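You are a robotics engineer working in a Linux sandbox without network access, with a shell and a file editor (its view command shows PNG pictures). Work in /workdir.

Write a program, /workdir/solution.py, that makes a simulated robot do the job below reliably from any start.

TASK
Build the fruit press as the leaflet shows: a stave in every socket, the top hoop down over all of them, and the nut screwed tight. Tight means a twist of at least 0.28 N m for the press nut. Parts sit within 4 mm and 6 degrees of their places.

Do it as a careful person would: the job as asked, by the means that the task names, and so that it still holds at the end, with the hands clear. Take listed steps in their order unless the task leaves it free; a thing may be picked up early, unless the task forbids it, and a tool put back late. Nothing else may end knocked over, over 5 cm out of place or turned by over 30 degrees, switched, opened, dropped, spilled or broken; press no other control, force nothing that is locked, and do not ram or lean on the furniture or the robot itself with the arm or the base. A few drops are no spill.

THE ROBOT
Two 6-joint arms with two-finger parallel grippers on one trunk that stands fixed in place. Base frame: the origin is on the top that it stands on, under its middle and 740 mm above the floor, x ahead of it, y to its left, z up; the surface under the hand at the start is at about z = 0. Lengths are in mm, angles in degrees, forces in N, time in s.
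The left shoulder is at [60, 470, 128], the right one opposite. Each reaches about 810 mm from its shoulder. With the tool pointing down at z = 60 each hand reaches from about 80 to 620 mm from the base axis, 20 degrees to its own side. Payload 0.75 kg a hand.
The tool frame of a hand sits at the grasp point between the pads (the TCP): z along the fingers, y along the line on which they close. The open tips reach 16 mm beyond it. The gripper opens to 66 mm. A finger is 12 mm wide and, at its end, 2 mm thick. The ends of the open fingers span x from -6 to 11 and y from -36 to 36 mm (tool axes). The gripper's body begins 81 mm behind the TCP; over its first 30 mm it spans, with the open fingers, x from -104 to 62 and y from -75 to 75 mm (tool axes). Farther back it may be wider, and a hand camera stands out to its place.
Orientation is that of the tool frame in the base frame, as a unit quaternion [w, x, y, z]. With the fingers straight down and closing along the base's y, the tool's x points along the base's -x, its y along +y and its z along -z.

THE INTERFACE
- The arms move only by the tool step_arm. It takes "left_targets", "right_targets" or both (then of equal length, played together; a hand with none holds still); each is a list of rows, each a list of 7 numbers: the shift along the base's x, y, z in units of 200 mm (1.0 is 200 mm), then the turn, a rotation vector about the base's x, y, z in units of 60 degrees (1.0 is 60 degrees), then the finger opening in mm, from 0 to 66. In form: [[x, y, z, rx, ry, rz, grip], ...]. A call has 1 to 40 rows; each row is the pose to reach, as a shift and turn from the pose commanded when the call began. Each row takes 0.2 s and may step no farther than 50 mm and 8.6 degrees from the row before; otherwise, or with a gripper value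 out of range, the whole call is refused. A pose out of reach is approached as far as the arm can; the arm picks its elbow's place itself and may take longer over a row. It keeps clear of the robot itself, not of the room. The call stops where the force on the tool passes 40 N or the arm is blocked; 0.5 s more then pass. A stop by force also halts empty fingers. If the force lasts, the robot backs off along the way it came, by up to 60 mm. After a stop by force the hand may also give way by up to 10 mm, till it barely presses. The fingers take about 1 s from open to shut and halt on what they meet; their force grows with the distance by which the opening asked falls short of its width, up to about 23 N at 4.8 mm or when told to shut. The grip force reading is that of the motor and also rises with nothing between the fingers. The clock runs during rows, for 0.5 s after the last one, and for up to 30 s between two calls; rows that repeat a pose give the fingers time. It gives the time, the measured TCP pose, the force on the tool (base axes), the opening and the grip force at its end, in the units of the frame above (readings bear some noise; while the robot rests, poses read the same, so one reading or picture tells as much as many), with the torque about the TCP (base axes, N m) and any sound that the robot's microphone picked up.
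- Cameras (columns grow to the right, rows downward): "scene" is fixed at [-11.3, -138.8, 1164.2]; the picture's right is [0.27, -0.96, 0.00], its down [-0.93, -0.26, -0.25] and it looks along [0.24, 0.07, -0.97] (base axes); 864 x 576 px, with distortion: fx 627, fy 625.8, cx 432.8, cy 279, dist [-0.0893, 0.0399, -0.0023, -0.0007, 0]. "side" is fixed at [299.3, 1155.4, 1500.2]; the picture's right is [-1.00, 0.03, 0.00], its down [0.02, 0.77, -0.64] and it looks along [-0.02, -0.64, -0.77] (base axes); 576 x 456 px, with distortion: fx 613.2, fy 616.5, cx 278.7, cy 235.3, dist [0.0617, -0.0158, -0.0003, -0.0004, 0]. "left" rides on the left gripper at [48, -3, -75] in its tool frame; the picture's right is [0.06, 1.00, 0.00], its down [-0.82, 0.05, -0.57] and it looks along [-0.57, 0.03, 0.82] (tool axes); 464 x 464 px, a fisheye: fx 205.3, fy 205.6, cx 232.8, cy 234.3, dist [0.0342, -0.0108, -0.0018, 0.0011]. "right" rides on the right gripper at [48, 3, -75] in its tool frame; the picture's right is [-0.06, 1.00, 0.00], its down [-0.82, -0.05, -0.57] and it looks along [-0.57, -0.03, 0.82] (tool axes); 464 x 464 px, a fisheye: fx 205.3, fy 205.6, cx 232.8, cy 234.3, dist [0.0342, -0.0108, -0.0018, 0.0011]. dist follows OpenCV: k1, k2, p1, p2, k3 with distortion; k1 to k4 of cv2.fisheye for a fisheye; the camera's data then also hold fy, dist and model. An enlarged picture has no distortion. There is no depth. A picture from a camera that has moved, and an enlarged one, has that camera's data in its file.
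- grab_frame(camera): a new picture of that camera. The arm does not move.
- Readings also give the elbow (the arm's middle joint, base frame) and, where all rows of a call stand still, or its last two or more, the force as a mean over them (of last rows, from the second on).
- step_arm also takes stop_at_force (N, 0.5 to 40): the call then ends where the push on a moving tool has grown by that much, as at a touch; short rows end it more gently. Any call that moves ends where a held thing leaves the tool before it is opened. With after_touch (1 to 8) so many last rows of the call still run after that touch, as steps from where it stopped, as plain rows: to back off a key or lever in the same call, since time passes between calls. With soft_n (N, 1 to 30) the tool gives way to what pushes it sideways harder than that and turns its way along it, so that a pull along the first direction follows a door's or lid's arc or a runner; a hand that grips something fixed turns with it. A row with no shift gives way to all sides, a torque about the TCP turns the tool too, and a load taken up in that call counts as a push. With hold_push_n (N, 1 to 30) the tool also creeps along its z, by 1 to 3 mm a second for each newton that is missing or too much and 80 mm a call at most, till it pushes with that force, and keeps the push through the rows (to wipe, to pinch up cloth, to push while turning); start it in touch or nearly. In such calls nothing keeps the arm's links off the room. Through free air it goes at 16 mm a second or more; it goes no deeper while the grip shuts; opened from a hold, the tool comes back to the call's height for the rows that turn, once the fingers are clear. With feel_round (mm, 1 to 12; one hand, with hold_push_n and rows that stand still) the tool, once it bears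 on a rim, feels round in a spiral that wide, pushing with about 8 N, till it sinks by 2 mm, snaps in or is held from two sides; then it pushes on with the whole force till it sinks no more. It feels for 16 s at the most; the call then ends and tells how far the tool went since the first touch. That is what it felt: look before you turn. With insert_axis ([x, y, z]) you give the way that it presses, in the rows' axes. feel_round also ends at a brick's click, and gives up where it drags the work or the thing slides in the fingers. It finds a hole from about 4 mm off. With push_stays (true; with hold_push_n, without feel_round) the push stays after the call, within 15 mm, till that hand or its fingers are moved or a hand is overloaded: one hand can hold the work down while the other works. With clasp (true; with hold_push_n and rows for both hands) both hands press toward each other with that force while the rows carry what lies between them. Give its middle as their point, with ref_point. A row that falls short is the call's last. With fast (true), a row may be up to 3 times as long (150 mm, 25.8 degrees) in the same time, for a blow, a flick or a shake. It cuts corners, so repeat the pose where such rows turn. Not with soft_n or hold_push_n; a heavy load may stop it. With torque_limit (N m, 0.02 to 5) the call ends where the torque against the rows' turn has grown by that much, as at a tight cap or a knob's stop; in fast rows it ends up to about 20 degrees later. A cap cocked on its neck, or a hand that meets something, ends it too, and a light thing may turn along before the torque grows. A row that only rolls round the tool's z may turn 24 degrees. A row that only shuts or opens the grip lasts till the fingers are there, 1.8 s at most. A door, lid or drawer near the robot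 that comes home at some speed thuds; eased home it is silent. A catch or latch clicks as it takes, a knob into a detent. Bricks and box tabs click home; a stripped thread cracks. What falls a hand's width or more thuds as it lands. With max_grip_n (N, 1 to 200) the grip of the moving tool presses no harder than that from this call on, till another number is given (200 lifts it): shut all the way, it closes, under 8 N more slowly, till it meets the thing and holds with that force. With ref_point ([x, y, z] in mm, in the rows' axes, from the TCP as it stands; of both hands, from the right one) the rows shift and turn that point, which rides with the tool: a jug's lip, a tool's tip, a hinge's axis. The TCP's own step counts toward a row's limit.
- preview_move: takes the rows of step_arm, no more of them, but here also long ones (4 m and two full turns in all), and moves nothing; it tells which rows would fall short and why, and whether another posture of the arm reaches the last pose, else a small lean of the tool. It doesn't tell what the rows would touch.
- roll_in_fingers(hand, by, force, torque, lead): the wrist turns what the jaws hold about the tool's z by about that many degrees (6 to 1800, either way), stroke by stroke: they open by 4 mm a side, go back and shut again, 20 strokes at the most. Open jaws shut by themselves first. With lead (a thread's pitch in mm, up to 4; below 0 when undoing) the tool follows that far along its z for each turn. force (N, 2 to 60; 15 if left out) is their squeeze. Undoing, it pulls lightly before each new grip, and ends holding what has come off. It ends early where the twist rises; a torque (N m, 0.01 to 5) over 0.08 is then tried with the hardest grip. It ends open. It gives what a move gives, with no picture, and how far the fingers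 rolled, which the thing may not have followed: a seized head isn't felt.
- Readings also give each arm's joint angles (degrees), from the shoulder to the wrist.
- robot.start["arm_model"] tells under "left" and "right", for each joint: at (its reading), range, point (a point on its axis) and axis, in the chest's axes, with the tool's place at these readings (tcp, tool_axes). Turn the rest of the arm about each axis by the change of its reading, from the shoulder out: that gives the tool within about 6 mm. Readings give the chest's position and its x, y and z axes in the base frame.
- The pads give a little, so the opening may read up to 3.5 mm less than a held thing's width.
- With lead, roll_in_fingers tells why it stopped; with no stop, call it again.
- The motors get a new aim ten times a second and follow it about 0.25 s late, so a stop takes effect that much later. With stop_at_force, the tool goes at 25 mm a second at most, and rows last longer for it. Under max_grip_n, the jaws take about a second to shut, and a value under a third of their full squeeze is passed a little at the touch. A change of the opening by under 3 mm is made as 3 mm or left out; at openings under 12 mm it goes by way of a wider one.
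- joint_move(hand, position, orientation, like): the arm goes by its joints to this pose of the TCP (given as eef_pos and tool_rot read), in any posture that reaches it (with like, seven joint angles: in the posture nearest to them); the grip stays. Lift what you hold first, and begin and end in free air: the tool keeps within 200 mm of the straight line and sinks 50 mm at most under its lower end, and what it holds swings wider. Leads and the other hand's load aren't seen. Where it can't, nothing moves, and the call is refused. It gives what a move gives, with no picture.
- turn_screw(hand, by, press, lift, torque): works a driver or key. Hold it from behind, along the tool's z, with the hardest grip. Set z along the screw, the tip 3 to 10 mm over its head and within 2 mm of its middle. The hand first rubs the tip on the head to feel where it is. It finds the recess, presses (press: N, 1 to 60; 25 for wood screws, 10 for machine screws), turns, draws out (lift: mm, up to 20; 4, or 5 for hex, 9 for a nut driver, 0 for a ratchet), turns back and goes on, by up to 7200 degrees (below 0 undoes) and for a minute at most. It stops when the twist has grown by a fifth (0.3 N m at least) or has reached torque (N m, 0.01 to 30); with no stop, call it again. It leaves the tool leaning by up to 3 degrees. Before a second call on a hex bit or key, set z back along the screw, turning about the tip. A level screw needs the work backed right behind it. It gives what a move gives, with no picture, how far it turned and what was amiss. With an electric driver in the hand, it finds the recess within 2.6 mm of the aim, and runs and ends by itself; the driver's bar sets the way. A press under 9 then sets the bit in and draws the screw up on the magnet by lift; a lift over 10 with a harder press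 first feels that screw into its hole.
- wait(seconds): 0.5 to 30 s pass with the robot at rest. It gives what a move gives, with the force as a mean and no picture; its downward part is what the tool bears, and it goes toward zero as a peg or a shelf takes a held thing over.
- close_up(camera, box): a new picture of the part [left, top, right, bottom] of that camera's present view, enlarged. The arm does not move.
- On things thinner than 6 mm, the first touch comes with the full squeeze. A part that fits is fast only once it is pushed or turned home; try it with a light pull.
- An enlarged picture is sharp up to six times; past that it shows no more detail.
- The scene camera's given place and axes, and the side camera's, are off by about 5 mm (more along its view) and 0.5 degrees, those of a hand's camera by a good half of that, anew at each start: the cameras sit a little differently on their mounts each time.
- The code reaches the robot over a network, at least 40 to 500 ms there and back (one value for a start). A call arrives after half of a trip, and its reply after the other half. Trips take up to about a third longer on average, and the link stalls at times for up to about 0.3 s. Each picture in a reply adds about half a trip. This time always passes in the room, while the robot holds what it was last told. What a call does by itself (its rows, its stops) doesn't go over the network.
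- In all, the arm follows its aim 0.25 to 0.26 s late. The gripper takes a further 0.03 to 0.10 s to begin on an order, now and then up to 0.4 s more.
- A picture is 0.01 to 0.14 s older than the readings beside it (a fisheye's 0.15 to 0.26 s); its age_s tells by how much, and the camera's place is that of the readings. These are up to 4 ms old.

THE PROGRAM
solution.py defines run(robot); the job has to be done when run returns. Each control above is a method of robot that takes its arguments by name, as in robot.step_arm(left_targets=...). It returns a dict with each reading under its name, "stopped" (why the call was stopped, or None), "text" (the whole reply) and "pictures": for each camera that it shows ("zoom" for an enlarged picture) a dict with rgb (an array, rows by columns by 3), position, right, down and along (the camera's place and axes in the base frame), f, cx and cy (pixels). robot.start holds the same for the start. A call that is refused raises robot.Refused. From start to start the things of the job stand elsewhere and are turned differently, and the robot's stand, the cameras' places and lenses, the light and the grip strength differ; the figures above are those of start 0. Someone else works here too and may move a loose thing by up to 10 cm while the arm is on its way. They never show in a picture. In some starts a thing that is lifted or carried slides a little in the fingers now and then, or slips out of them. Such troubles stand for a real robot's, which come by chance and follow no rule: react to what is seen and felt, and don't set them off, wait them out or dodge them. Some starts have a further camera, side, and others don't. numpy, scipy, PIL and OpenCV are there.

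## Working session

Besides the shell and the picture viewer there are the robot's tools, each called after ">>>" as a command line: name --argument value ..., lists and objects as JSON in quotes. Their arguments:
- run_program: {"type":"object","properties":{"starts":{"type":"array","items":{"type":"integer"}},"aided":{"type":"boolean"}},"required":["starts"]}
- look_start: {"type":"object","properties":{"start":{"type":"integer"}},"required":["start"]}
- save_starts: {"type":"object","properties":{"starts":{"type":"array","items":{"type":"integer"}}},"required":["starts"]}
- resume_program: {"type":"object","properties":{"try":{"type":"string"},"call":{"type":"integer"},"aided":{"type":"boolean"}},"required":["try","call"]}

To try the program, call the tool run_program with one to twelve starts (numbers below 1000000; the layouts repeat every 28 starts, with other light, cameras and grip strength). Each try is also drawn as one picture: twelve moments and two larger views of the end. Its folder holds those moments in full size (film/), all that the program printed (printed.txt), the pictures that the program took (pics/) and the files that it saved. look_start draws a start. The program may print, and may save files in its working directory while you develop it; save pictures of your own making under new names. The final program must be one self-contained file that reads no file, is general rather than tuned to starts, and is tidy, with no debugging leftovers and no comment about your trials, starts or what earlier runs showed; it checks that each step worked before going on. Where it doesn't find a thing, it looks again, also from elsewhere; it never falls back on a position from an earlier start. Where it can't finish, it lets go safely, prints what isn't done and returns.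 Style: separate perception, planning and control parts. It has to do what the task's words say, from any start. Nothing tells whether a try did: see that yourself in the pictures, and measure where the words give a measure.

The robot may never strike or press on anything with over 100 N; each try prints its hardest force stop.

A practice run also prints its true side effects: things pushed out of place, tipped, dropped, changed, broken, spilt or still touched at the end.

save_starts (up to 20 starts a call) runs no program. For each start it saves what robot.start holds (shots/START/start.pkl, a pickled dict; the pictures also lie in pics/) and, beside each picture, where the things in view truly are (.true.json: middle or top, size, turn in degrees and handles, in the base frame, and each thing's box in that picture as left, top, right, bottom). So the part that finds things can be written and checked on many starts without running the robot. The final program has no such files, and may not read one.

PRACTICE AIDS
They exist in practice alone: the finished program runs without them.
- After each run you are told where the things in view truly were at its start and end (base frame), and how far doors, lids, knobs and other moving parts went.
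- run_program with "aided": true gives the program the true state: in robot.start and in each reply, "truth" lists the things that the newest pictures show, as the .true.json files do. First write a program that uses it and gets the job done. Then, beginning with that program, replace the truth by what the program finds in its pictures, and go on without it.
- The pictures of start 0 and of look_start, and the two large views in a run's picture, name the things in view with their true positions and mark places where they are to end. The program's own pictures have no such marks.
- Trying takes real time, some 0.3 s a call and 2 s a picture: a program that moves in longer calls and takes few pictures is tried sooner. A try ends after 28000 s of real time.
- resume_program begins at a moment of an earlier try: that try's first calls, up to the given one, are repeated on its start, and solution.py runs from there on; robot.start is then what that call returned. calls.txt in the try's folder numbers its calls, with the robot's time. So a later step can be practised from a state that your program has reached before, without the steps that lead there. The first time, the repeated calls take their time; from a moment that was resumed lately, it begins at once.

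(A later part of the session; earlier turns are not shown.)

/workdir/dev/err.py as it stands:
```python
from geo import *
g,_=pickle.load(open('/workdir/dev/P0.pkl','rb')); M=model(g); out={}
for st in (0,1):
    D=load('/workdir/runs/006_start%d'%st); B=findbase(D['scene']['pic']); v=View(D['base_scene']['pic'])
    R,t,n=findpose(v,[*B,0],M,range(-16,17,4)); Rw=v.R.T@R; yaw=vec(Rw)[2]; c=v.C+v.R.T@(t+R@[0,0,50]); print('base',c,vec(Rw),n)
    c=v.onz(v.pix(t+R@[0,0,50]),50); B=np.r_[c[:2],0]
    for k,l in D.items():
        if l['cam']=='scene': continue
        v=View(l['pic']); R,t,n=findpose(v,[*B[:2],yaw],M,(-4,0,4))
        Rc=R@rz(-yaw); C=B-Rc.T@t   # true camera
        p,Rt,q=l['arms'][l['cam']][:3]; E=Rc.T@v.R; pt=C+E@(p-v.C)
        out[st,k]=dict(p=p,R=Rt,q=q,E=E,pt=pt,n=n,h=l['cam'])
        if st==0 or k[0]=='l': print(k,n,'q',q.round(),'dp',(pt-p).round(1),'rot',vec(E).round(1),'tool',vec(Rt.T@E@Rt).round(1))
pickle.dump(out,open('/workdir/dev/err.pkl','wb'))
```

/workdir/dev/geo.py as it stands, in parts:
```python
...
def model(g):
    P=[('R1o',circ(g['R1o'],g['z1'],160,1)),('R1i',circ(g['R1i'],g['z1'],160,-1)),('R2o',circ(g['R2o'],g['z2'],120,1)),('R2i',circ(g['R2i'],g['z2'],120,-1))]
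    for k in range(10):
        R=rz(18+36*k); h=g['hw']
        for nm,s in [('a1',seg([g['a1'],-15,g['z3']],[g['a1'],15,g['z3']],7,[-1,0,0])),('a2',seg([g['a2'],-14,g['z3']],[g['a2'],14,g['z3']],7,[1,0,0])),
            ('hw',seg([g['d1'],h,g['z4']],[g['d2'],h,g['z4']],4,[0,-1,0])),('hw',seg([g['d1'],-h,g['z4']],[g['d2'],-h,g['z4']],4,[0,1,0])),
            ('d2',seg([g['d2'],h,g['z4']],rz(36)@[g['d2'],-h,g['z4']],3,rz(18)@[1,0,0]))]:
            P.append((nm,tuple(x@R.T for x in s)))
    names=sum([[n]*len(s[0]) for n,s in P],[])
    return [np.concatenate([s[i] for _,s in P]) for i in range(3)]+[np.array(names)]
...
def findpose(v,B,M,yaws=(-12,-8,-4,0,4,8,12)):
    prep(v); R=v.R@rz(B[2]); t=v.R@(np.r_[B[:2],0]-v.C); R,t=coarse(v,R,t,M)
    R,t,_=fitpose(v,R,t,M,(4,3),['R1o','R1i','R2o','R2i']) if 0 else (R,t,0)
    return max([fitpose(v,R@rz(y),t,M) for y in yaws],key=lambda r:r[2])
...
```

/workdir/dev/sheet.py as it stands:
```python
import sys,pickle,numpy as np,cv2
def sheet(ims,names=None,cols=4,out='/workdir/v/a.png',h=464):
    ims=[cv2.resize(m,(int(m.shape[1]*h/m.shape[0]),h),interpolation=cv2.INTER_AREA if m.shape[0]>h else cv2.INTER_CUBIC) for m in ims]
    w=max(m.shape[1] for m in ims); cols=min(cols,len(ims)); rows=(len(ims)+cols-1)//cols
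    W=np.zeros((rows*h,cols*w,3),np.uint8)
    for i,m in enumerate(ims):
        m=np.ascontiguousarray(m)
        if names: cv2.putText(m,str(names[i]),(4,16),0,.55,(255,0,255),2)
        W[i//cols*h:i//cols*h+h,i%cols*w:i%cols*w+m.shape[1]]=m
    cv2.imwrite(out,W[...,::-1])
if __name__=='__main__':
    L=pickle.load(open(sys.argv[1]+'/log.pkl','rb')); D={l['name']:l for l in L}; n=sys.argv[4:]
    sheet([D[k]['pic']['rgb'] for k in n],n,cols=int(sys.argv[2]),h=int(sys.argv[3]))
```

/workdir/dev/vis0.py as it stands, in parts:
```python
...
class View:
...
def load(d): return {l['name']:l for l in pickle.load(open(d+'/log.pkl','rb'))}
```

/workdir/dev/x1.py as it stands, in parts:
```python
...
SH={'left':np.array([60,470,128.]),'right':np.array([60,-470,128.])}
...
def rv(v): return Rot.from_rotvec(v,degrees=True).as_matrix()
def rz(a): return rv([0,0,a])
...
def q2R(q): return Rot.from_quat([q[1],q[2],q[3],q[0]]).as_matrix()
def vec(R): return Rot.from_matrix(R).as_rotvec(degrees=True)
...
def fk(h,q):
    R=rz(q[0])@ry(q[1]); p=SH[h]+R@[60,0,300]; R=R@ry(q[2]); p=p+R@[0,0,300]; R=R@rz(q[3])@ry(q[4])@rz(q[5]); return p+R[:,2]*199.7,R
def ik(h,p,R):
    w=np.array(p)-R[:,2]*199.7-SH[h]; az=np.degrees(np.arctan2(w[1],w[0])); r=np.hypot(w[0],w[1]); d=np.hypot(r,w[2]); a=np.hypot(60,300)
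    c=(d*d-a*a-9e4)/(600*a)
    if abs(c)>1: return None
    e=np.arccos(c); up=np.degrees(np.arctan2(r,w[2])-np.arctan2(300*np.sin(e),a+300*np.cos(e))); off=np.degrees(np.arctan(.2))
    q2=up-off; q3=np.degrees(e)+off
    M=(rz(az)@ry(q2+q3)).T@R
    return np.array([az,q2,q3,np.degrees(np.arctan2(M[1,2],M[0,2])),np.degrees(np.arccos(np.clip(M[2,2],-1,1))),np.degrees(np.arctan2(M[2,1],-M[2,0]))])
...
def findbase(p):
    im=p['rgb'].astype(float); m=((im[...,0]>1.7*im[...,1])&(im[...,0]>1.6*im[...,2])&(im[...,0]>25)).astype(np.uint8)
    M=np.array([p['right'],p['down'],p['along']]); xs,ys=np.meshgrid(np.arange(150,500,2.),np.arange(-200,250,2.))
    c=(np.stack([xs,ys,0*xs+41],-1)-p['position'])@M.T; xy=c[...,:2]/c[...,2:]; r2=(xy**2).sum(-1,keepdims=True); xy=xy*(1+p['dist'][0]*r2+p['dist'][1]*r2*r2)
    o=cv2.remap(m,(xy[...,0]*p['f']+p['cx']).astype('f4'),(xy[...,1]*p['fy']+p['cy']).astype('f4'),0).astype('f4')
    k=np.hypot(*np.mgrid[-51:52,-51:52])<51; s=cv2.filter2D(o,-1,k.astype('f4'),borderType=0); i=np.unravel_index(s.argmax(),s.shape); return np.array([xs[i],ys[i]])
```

```bash
cd /workdir; sed -i 's/R=rz(18+36\*k)/R=rz(36*k)/' dev/geo.py; python3 dev/geo.py >/dev/null; python3 dev/geo2.py; cp v/a.png v/b.png; python3 dev/err.py | grep base; cat > dev/err2.py <<'E'
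from geo import *
from x1 import ry,SH
O=pickle.load(open('/workdir/dev/err.pkl','rb'))
def torq(q):
    a=np.radians([q[1]+11.3,q[1]+q[2]]); _,R=fk('left',np.r_[0,q[1:]]); z=R[:,2]
    return np.sin(a[0]),np.sin(a[1]),z[0],z[1]
def pred(o,x,mode):
    q=ik(o['h'],o['p'],o['R']); s1,s2,zx,zy=torq(q)
    dq=x[:6].copy(); dq[1]+=x[18]*(s1*.55+s2*.4+zx*.12); dq[2]+=x[19]*(s2+zx*.3); dq[4]+=x[20]*zx; dq[3]+=x[21]*zy
    p,R=fk(o['h'],q+dq); p=p+R@x[6:9]; R=R@rv(x[9:12]); W=rv(x[15:18]); return W@(p-SH[o['h']])+SH[o['h']]+x[12:15],W@R
for name,sig in [('joints+mount+shift',[3]*6+[3]*3+[.4]*3+[10]*3+[.01]*3+[.01]*4),('+sag',[3]*6+[3]*3+[.4]*3+[10]*3+[.01]*3+[2]*4),('+worldrot',[3]*6+[3]*3+[.4]*3+[10]*3+[2]*3+[2]*4),('rigid only',[.01]*6+[3]*3+[3]*3+[30]*3+[3]*3+[.01]*4)]:
  print(name)
  for st in (0,1):
    for h in 'lr':
        os=[o for (s,k),o in O.items() if s==st and k[0]==h and o['n']>450]
        def f(x):
            r=[]
            for o in os:
                p,R=pred(o,x,0); r+=list((p-o['pt'])/.5)+list(vec(R@(o['E']@o['R']).T)/.12)
            return np.r_[r,x/np.array(sig)]
        s=least_squares(f,np.zeros(22)); r=s.fun[:-22].reshape(-1,6)*([.5]*3+[.12]*3); print(st,h,len(os),'rms',r.std(0),'x',s.x.round(1))
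E
python3 dev/err2.py
```

```text
{'R1o': 101.24, 'R1i': 98.06, 'z1': 40.79, 'R2o': 75.0, 'R2i': 72.34, 'z2': 53.0, 'a1': 49.69, 'a2': 52.1, 'z3': 47.01, 'z4': 45.94, 'hw': 14.51, 'd1': 52.6, 'd2': 64.36, 'zt': 183.0, 'rt': 5.0, 'rs': 6.0}
base_scene 1172.813407799501 1171.2483810020829 [-0.3   0.14  0.04]
base_side 1848.0669694292828 1839.370242773325 [ 0.13 -0.06 -0.12]
R1o L3z 48 0.09 -173.0
R1o base_scene 48 0.16 -177.0
R1i L3z 48 0.1 3.0
R1i base_scene 48 0.16 -0.0
R2o L3z 12 0.08 109.0
R2o base_scene 48 0.11 174.0
R2i L3z 49 0.14 -115.0
R2i base_scene 48 0.12 -1.0
base [312.49  23.86  48.77] [-0.3   0.14  0.04] 785
base [310.42  22.2   44.22] [-0.28  0.12 -0.08] 786
joints+mount+shift
0 l 15 rms [0.32 0.51 0.58 0.21 0.2  0.12] x [ 0.2 -0.1  0.3 -1.2  1.8 -2.2  1.2 -2.1 -0.5 -0.2  0.1 -0.  11.  -4.1 -7.8 -0.   0.   0.  -0.   0.   0.  -0. ]
0 r 12 rms [0.64 0.9  0.7  0.14 0.16 0.1 ] x [ 0.6 -0.2  0.7 -1.5 -0.4 -0.8 -1.2  0.9 -2.9 -0.1 -0.2 -0.   4.5 -6.5 -5.8  0.   0.   0.   0.   0.   0.  -0. ]
1 l 16 rms [0.57 0.35 0.51 0.07 0.1  0.09] x [-0.   0.7  0.3 -0.2 -0.3 -0.1  0.7  2.3  0.1 -0.4  0.  -0.  -1.4 -4.8 -7.2  0.  -0.  -0.  -0.   0.   0.   0. ]
1 r 6 rms [0.27 0.24 0.86 0.16 0.13 0.06] x [ 1.1  0.6  0.5 -2.8 -0.2  1.4  0.6 -1.2  2.6 -0.4 -0.   0.   1.7 -5.3 -4.3 -0.   0.   0.   0.   0.  -0.   0. ]
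+sag
0 l 15 rms [0.43 0.4  0.55 0.19 0.2  0.12] x [ 0.3  0.5 -1.5 -1.2  1.8 -2.2  1.2 -2.1 -0.5 -0.2  0.1 -0.   9.8 -2.7 -6.5 -0.   0.   0.  -0.3  1.4 -0.4 -0.2]
0 r 12 rms [0.7  0.78 0.69 0.12 0.14 0.09] x [ 0.8 -1.3  0.6 -1.5 -0.2 -0.7 -1.2  0.8 -0.8 -0.1 -0.3 -0.   5.9 -5.2 -6.   0.   0.   0.   1.   0.2  0.3 -0.9]
1 l 16 rms [0.53 0.38 0.5  0.07 0.1  0.09] x [ 0.   1.  -0.1 -0.2 -0.3 -0.   0.7  2.3 -0.1 -0.4  0.  -0.  -1.9 -4.1 -6.6  0.  -0.   0.  -0.2  0.3 -0.1  0.1]
1 r 6 rms [0.24 0.22 0.58 0.14 0.14 0.06] x [ 1.1  0.3 -1.2 -2.8 -0.1  1.4  0.5 -1.2  0.8 -0.4 -0.   0.   1.6 -5.6 -5.7 -0.   0.   0.   0.7  1.5 -1.1  0.6]
+worldrot
0 l 15 rms [0.36 0.41 0.28 0.16 0.09 0.07] x [ 0.1 -0.5 -1.5 -0.8  1.6 -2.3  1.1 -2.1 -1.9 -0.2  0.1 -0.   7.4 -1.  -5.   1.4  1.3  0.  -0.8  1.2 -0.6  0.5]
0 r 12 rms [0.62 0.66 0.62 0.11 0.15 0.08] x [ 0.6 -1.6  0.3 -2.1 -0.4 -0.8 -1.4  0.9 -0.8 -0.1 -0.3 -0.   3.4 -4.5 -5.1  0.   0.6  0.2  1.2  0.6  0.2 -0.9]
1 l 16 rms [0.39 0.34 0.32 0.06 0.07 0.06] x [ 0.   0.7 -0.6 -0.7 -0.3 -0.1  0.8  2.3 -0.3 -0.4  0.  -0.   0.5 -2.9 -6.3  0.6 -0.3  0.  -0.3  0.9 -0.3  0.2]
1 r 6 rms [0.25 0.28 0.59 0.12 0.12 0.06] x [ 0.7 -0.4 -1.3 -2.8 -0.2  1.3  0.5 -1.2  0.7 -0.4 -0.   0.   0.1 -5.8 -4.6 -0.8  0.4  0.3  0.6  1.6 -1.   0.6]
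rigid only
0 l 15 rms [0.74 0.7  1.77 0.2  0.13 0.19] x [-0.  -0.   0.  -0.   0.  -0.   1.3 -2.   0.1 -0.2  0.2 -2.6  3.9  4.   5.9  1.1  2.  -0.3 -0.   0.   0.   0. ]
0 r 12 rms [0.93 1.23 1.57 0.2  0.16 0.23] x [ 0.   0.   0.  -0.   0.  -0.  -1.   0.7 -3.7 -0.  -0.2 -1.1  8.1 -8.3 -8.6 -0.5 -1.1  0.2  0.   0.   0.   0. ]
1 l 16 rms [0.66 0.53 0.59 0.09 0.09 0.12] x [-0.   0.   0.  -0.  -0.  -0.   0.7  2.4 -0.6 -0.4 -0.  -0.2 -1.1 -4.7 -9.1  0.6  0.5 -0.2  0.   0.   0.   0. ]
1 r 6 rms [1.09 0.73 1.79 0.3  0.19 0.32] x [ 0.   0.  -0.  -0.  -0.   0.   1.1 -1.1  3.3 -0.5  0.1  1.1  7.6 -8.5 -4.3 -1.8 -2.1  0.2  0.  -0.  -0.   0. ]
```

View /workdir/v/b.png

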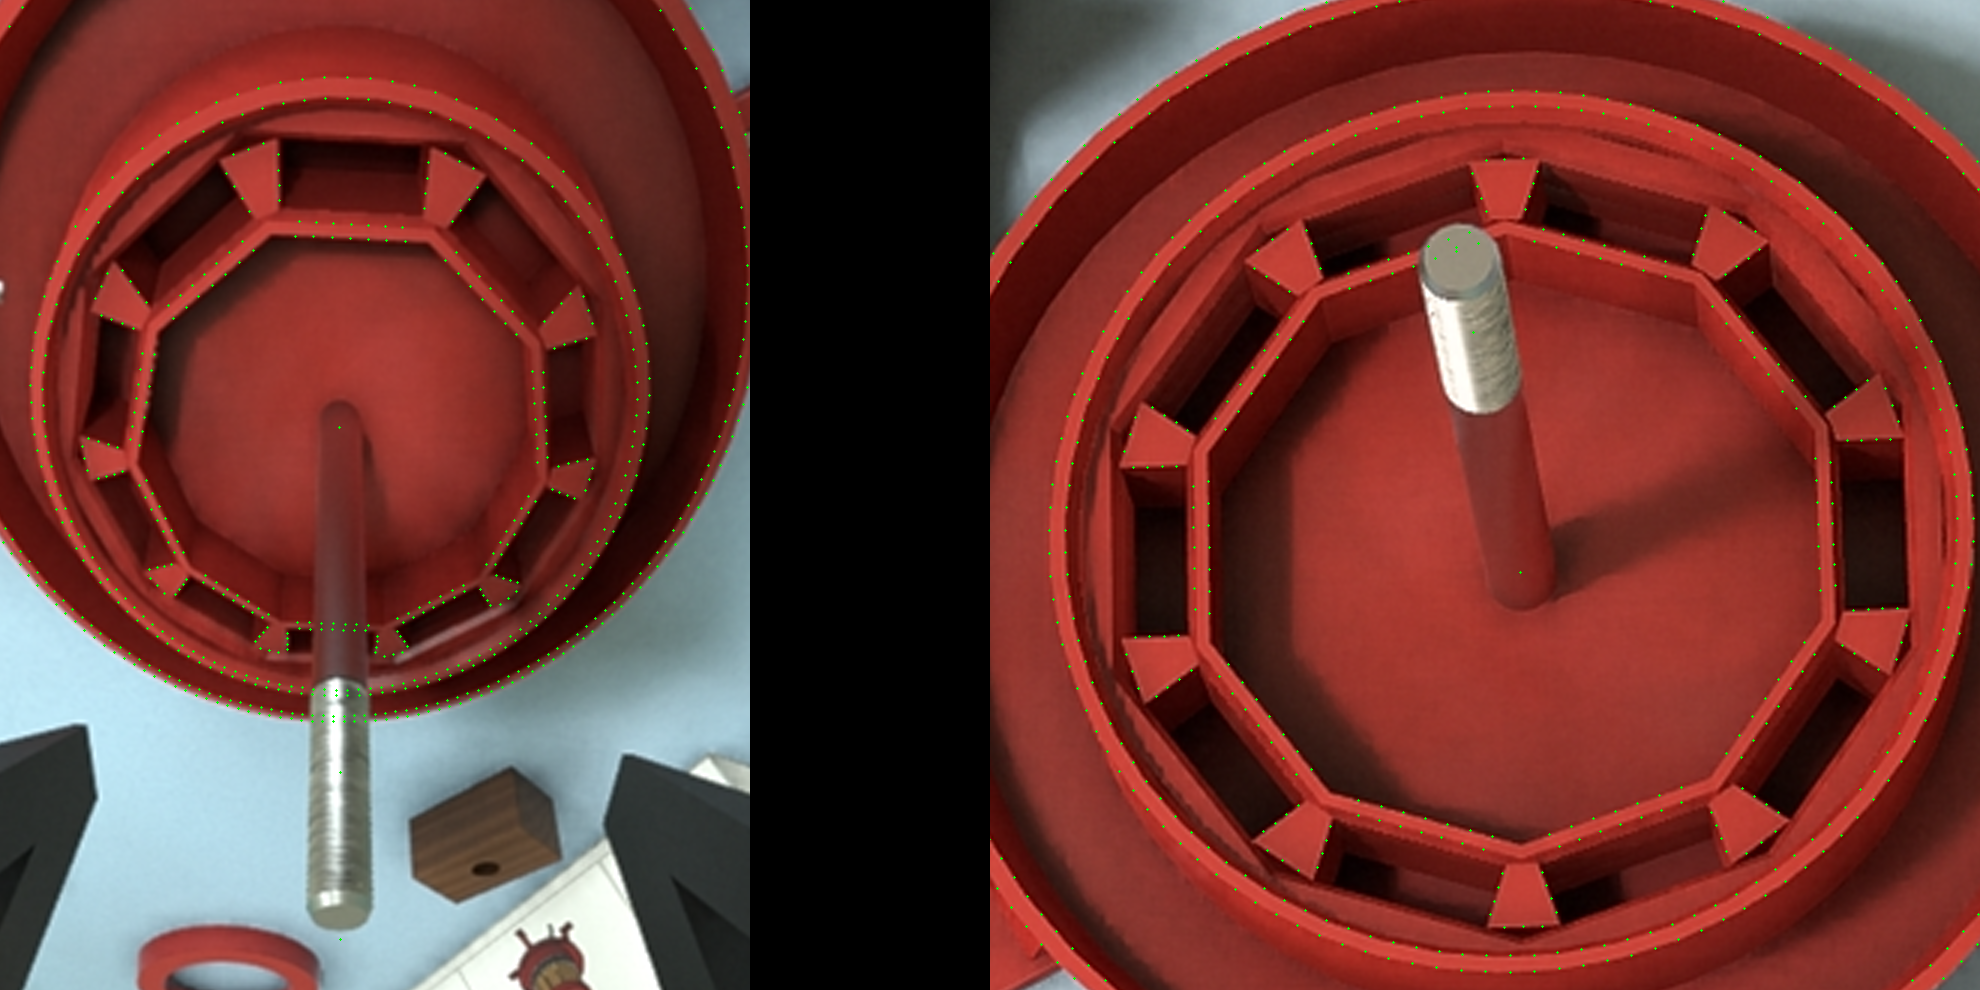

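```bash
cd /workdir
cat > dev/bases.py <<'E'
from geo import *
from x1 import SH
g,_=pickle.load(open('/workdir/dev/P0.pkl','rb')); M=model(g)
for i in range(28):
    s=pickle.load(open('/workdir/shots/%d/start.pkl'%i,'rb')); p=s['pictures']['scene']; B=findbase(p); v=View(p)
    R,t,n=findpose(v,[*B,0],M,range(-16,17,4)); c=v.onz if 0 else None
    print(i,B,'yaw',vec(v.R.T@R)[2].round(1),n,'dist L/R',[int(np.linalg.norm(B-SH[h][:2])) for h in SH], 'az',int(np.degrees(np.arctan2(B[1]-470,B[0]-60))))
E
python3 dev/bases.py
```

```text
0 [312.  24.] yaw -0.0 724 dist L/R [512, 554] az -60
1 [310.  24.] yaw -0.0 629 dist L/R [511, 553] az -60
2 [322. -20.] yaw 0.4 728 dist L/R [555, 520] az -61
3 [270. -30.] yaw -0.1 708 dist L/R [542, 487] az -67
4 [330. -14.] yaw 0.4 702 dist L/R [554, 529] az -60
5 [ 296. -114.] yaw 35.8 321 dist L/R [629, 427] az -67
6 [320.  84.] yaw 0.3 560 dist L/R [465, 611] az -56
7 [310. -24.] yaw 0.1 740 dist L/R [553, 511] az -63
8 [246. -78.] yaw -0.2 630 dist L/R [578, 433] az -71
9 [ 320. -136.] yaw -0.0 373 dist L/R [659, 423] az -66
10 [302. -74.] yaw 0.3 644 dist L/R [595, 464] az -66
11 [332. -12.] yaw 0.5 558 dist L/R [553, 532] az -60
12 [316. -18.] yaw -0.1 718 dist L/R [551, 519] az -62
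13 [308.  88.] yaw -0.2 639 dist L/R [455, 610] az -57
14 [324.  30.] yaw -35.8 707 dist L/R [513, 565] az -59
15 [314. -58.] yaw 0.4 651 dist L/R [585, 484] az -64
16 [310. 148.] yaw 0.0 566 dist L/R [407, 666] az -52
17 [260. -80.] yaw 0.4 666 dist L/R [585, 438] az -70
18 [318.  32.] yaw -0.2 694 dist L/R [508, 564] az -59
19 [266.  42.] yaw 0.2 738 dist L/R [474, 551] az -64
20 [312. -18.] yaw -0.1 674 dist L/R [549, 517] az -62
21 [318.  30.] yaw -0.2 646 dist L/R [510, 562] az -59
22 [312.  40.] yaw -35.9 645 dist L/R [498, 568] az -59
23 [320. -76.] yaw -0.6 706 dist L/R [604, 472] az -64
24 [310. 136.] yaw 0.0 645 dist L/R [417, 655] az -53
25 [318.  32.] yaw -0.0 755 dist L/R [508, 564] az -59
26 [310. -80.] yaw -0.8 706 dist L/R [604, 463] az -65
27 [308.  34.] yaw 36.8 688 dist L/R [501, 561] az -60
```

```bash
cd /workdir
python3 - <<'E'
import sys; sys.path.insert(0,'dev')
from geo import *
for st in (0,):
    D=load('runs/006_start%d'%st); prev=None
    for k,l in D.items():
        if l['cam']=='scene': continue
        h=l['cam']; p,R,q,cp,cR,w=l['arms'][h]; qc=ik(h,cp,cR)
        if k[1:]!='0' and k[0]=='l': print(k,'move',(qc-pq).round(),'dz %4d'%(cp-pp)[2],'err',(q-qc).round(1),'p',(p-cp).round(1),'F',l['read'][h+'_contact_force'])
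        pq=qc;pp=cp
E
```

```text
Traceback (most recent call last):
  File "<stdin>", line 8, in <module>
KeyError: 'left_contact_force'
```

```bash
cd /workdir; python3 - <<'E'
import sys; sys.path.insert(0,'dev')
from geo import *
for st in (0,):
    D=load('runs/006_start%d'%st); prev=None
    print(D['l1']['read'])
    for k,l in D.items():
        if l['cam']=='scene': continue
        h=l['cam']; p,R,q,cp,cR,w=l['arms'][h]; qc=ik(h,cp,cR)
        if k[1:]!='0' and k[0]=='l': print(k,'move',(qc-pq).round(),'dz %4d'%(cp-pp)[2],'err',(q-qc).round(1),'p',(p-cp).round(1))
        pq=qc;pp=cp
E
```

```text
{'stopped': None, 'taken': ''}
l1 move [-16.  13. -32.  -4.  33.  -1.] dz   51 err [ 0.4 -0.   0.1 -0.6  0.1  0.6] p [ 1.2  0.9 -0.6]
l2 move [ 11.  -9.  21.  -9.   2. -83.] dz  -46 err [-0.3  1.5 -0.   0.4  0.  -0.1] p [  0.5  -2.3 -10.9]
l3 move [ -4.  -7.   4.   0. -17. -37.] dz   37 err [-0.4  1.8 -0.5  0.7  0.7 -0.6] p [  1.1  -2.6 -11. ]
l4 move [  7.   1.  10.   1. -16.  11.] dz  -52 err [-0.5  0.3 -0.2  0.8  0.9 -0.8] p [-3.   0.8 -2.8]
l5 move [ -0.  -5.   3.  11.   3. 163.] dz   15 err [ 0.4  2.1 -0.9 -0.9  1.1  0.2] p [  1.4  -2.4 -11.4]
l6 move [  3.  15. -22. -12.  26.  28.] dz   -2 err [-0.1  0.7 -0.6 -0.4  1.3 -0.1] p [-2.3  0.4 -1.6]
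l7 move [ -10.    8.  -20.   10.    3. -102.] dz   46 err [ 0.3 -0.4  1.1 -0.7 -0.3  0.4] p [-0.8  2.3 -2.5]
l8 move [  3. -25.  48.   1. -42.  38.] dz  -44 err [ 0.1  1.9 -0.3 -0.9  0.8  0.6] p [ -0.5  -2.  -13.6]
l9 move [  2.  36. -56.   2.  46. -36.] dz   -5 err [-0.  -0.6  1.6 -0.6 -1.   0.1] p [-2.8 -0.2 -3.2]
l10 move [  1.  -5.   6.  -3. -10.  11.] dz   20 err [ 0.1  2.4 -0.1 -0.5  0.3 -0.2] p [  1.   -3.2 -21.1]
l11 move [ -6. -30.  41.  -4. -24. -72.] dz   17 err [-0.1  1.8 -0.3  0.5  0.3 -0.2] p [  2.2  -2.8 -12.4]
l12 move [  3.  31. -51.  -6.  34. 123.] dz   16 err [ 0.2  0.9 -1.  -0.8  1.1 -0.1] p [-1.1  0.2 -2.4]
l13 move [  9. -14.  30.  10. -15. -64.] dz  -41 err [ 0.   2.2 -0.5 -0.6  0.6  0.5] p [  0.8  -3.6 -15.5]
l14 move [  6. -15.  23. -11. -21. -18.] dz   -1 err [-0.2  1.4  0.2  0.1  0.   0.3] p [ -0.   -1.6 -13. ]
l15 move [-25.  36. -60.  17.  43.   7.] dz   15 err [ 0.3 -0.2  0.9 -0.4 -0.5 -0. ] p [ 0.7  0.5 -2.2]
```

```bash
cd /workdir; mkdir -p src
python3 - <<'E'
import sys; sys.path.insert(0,'dev')
from geo import *
import x1
L=[]
for st in (0,1):
    for k,l in load('runs/006_start%d'%st).items():
        if l['cam']!='scene': L.append((l['cam'],)+l['arms'][l['cam']][:3]+(View(l['pic']),))
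def fk2(h,q,x):
    ry=x1.ry
    R=rz(q[0])@ry(q[1]); p=x1.SH[h]+x[:3]+R@[60+x[3],0,300+x[4]]; R=R@ry(q[2]); p=p+R@[0,0,300+x[5]]; R=R@rz(q[3])@ry(q[4])@rz(q[5]); return p+R[:,2]*(199.7+x[6]),R
s=least_squares(lambda x:np.concatenate([fk2(h,q,x)[0]-p for h,p,R,q,v in L]+[x*.5]),np.zeros(7)); print(s.x,s.fun.std())
print(np.std([vec(fk(h,q)[1]@R.T) for h,p,R,q,v in L],0))
for hh in ('left','right'):
  print(np.mean([R.T@(v.C-p) for h,p,R,q,v in L if h==hh],0),np.std([R.T@(v.C-p) for h,p,R,q,v in L if h==hh],0)); print(np.mean([v.R@R for h,p,R,q,v in L if h==hh],0).round(4).tolist())
# mounts and lenses over starts
for i in range(0,28,4):
    s=pickle.load(open('shots/%d/start.pkl'%i,'rb'))
    for h in ('left','right'):
        v=View(s['pictures'][h]); R=x1.q2R(s[h+'_tool_rot']); print(i,h[0],R.T@(v.C-s[h+'_eef_pos']),(v.R@R)[2],v.f,v.rgb.shape[:2],end=' | ')
    print()
E
```

```text
[-0.   -0.05 -0.02 -0.44  0.12 -0.01  0.09] 0.27426939259411326
[0.09 0.06 0.07]
[ 47.48  -3.02 -75.25] [0.3  0.25 0.14]
[[0.0606, 0.9982, -0.0002], [-0.8163, 0.0494, -0.5755], [-0.5744, 0.035, 0.8178]]
[ 48.07   3.13 -74.2 ] [0.59 0.38 0.33]
[[-0.0589, 0.9983, 0.0003], [-0.8168, -0.0481, -0.5749], [-0.5738, -0.0341, 0.8183]]
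0 l [ 47.8   -3.35 -75.42] [-0.57  0.03  0.82] [205.3 205.6] (464, 464) | 0 r [ 49.3    3.2  -73.61] [-0.57 -0.03  0.82] [205.3 205.6] (464, 464) | 
4 l [ 47.85  -2.74 -75.23] [-0.58  0.03  0.82] [205.3 205.6] (464, 464) | 4 r [ 47.56   3.36 -74.41] [-0.58 -0.04  0.82] [205.3 205.6] (464, 464) | 
8 l [ 47.9   -2.55 -75.14] [-0.57  0.03  0.82] [205.3 205.6] (464, 464) | 8 r [ 47.54   3.45 -74.52] [-0.58 -0.03  0.82] [205.3 205.6] (464, 464) | 
12 l [ 47.45  -3.15 -75.64] [-0.57  0.03  0.82] [205.3 205.6] (464, 464) | 12 r [ 47.85   2.7  -74.75] [-0.57 -0.03  0.82] [205.3 205.6] (464, 464) | 
16 l [ 47.8   -2.6  -75.24] [-0.57  0.03  0.82] [205.3 205.6] (464, 464) | 16 r [ 47.46   3.06 -74.82] [-0.57 -0.03  0.82] [205.3 205.6] (464, 464) | 
20 l [ 47.35  -3.2  -75.03] [-0.58  0.03  0.82] [205.3 205.6] (464, 464) | 20 r [ 48.2    2.9  -74.42] [-0.58 -0.03  0.82] [205.3 205.6] (464, 464) | 
24 l [ 47.6   -3.09 -75.12] [-0.58  0.03  0.82] [205.3 205.6] (464, 464) | 24 r [ 48.11   2.56 -74.52] [-0.57 -0.04  0.82] [205.3 205.6] (464, 464) | 
```

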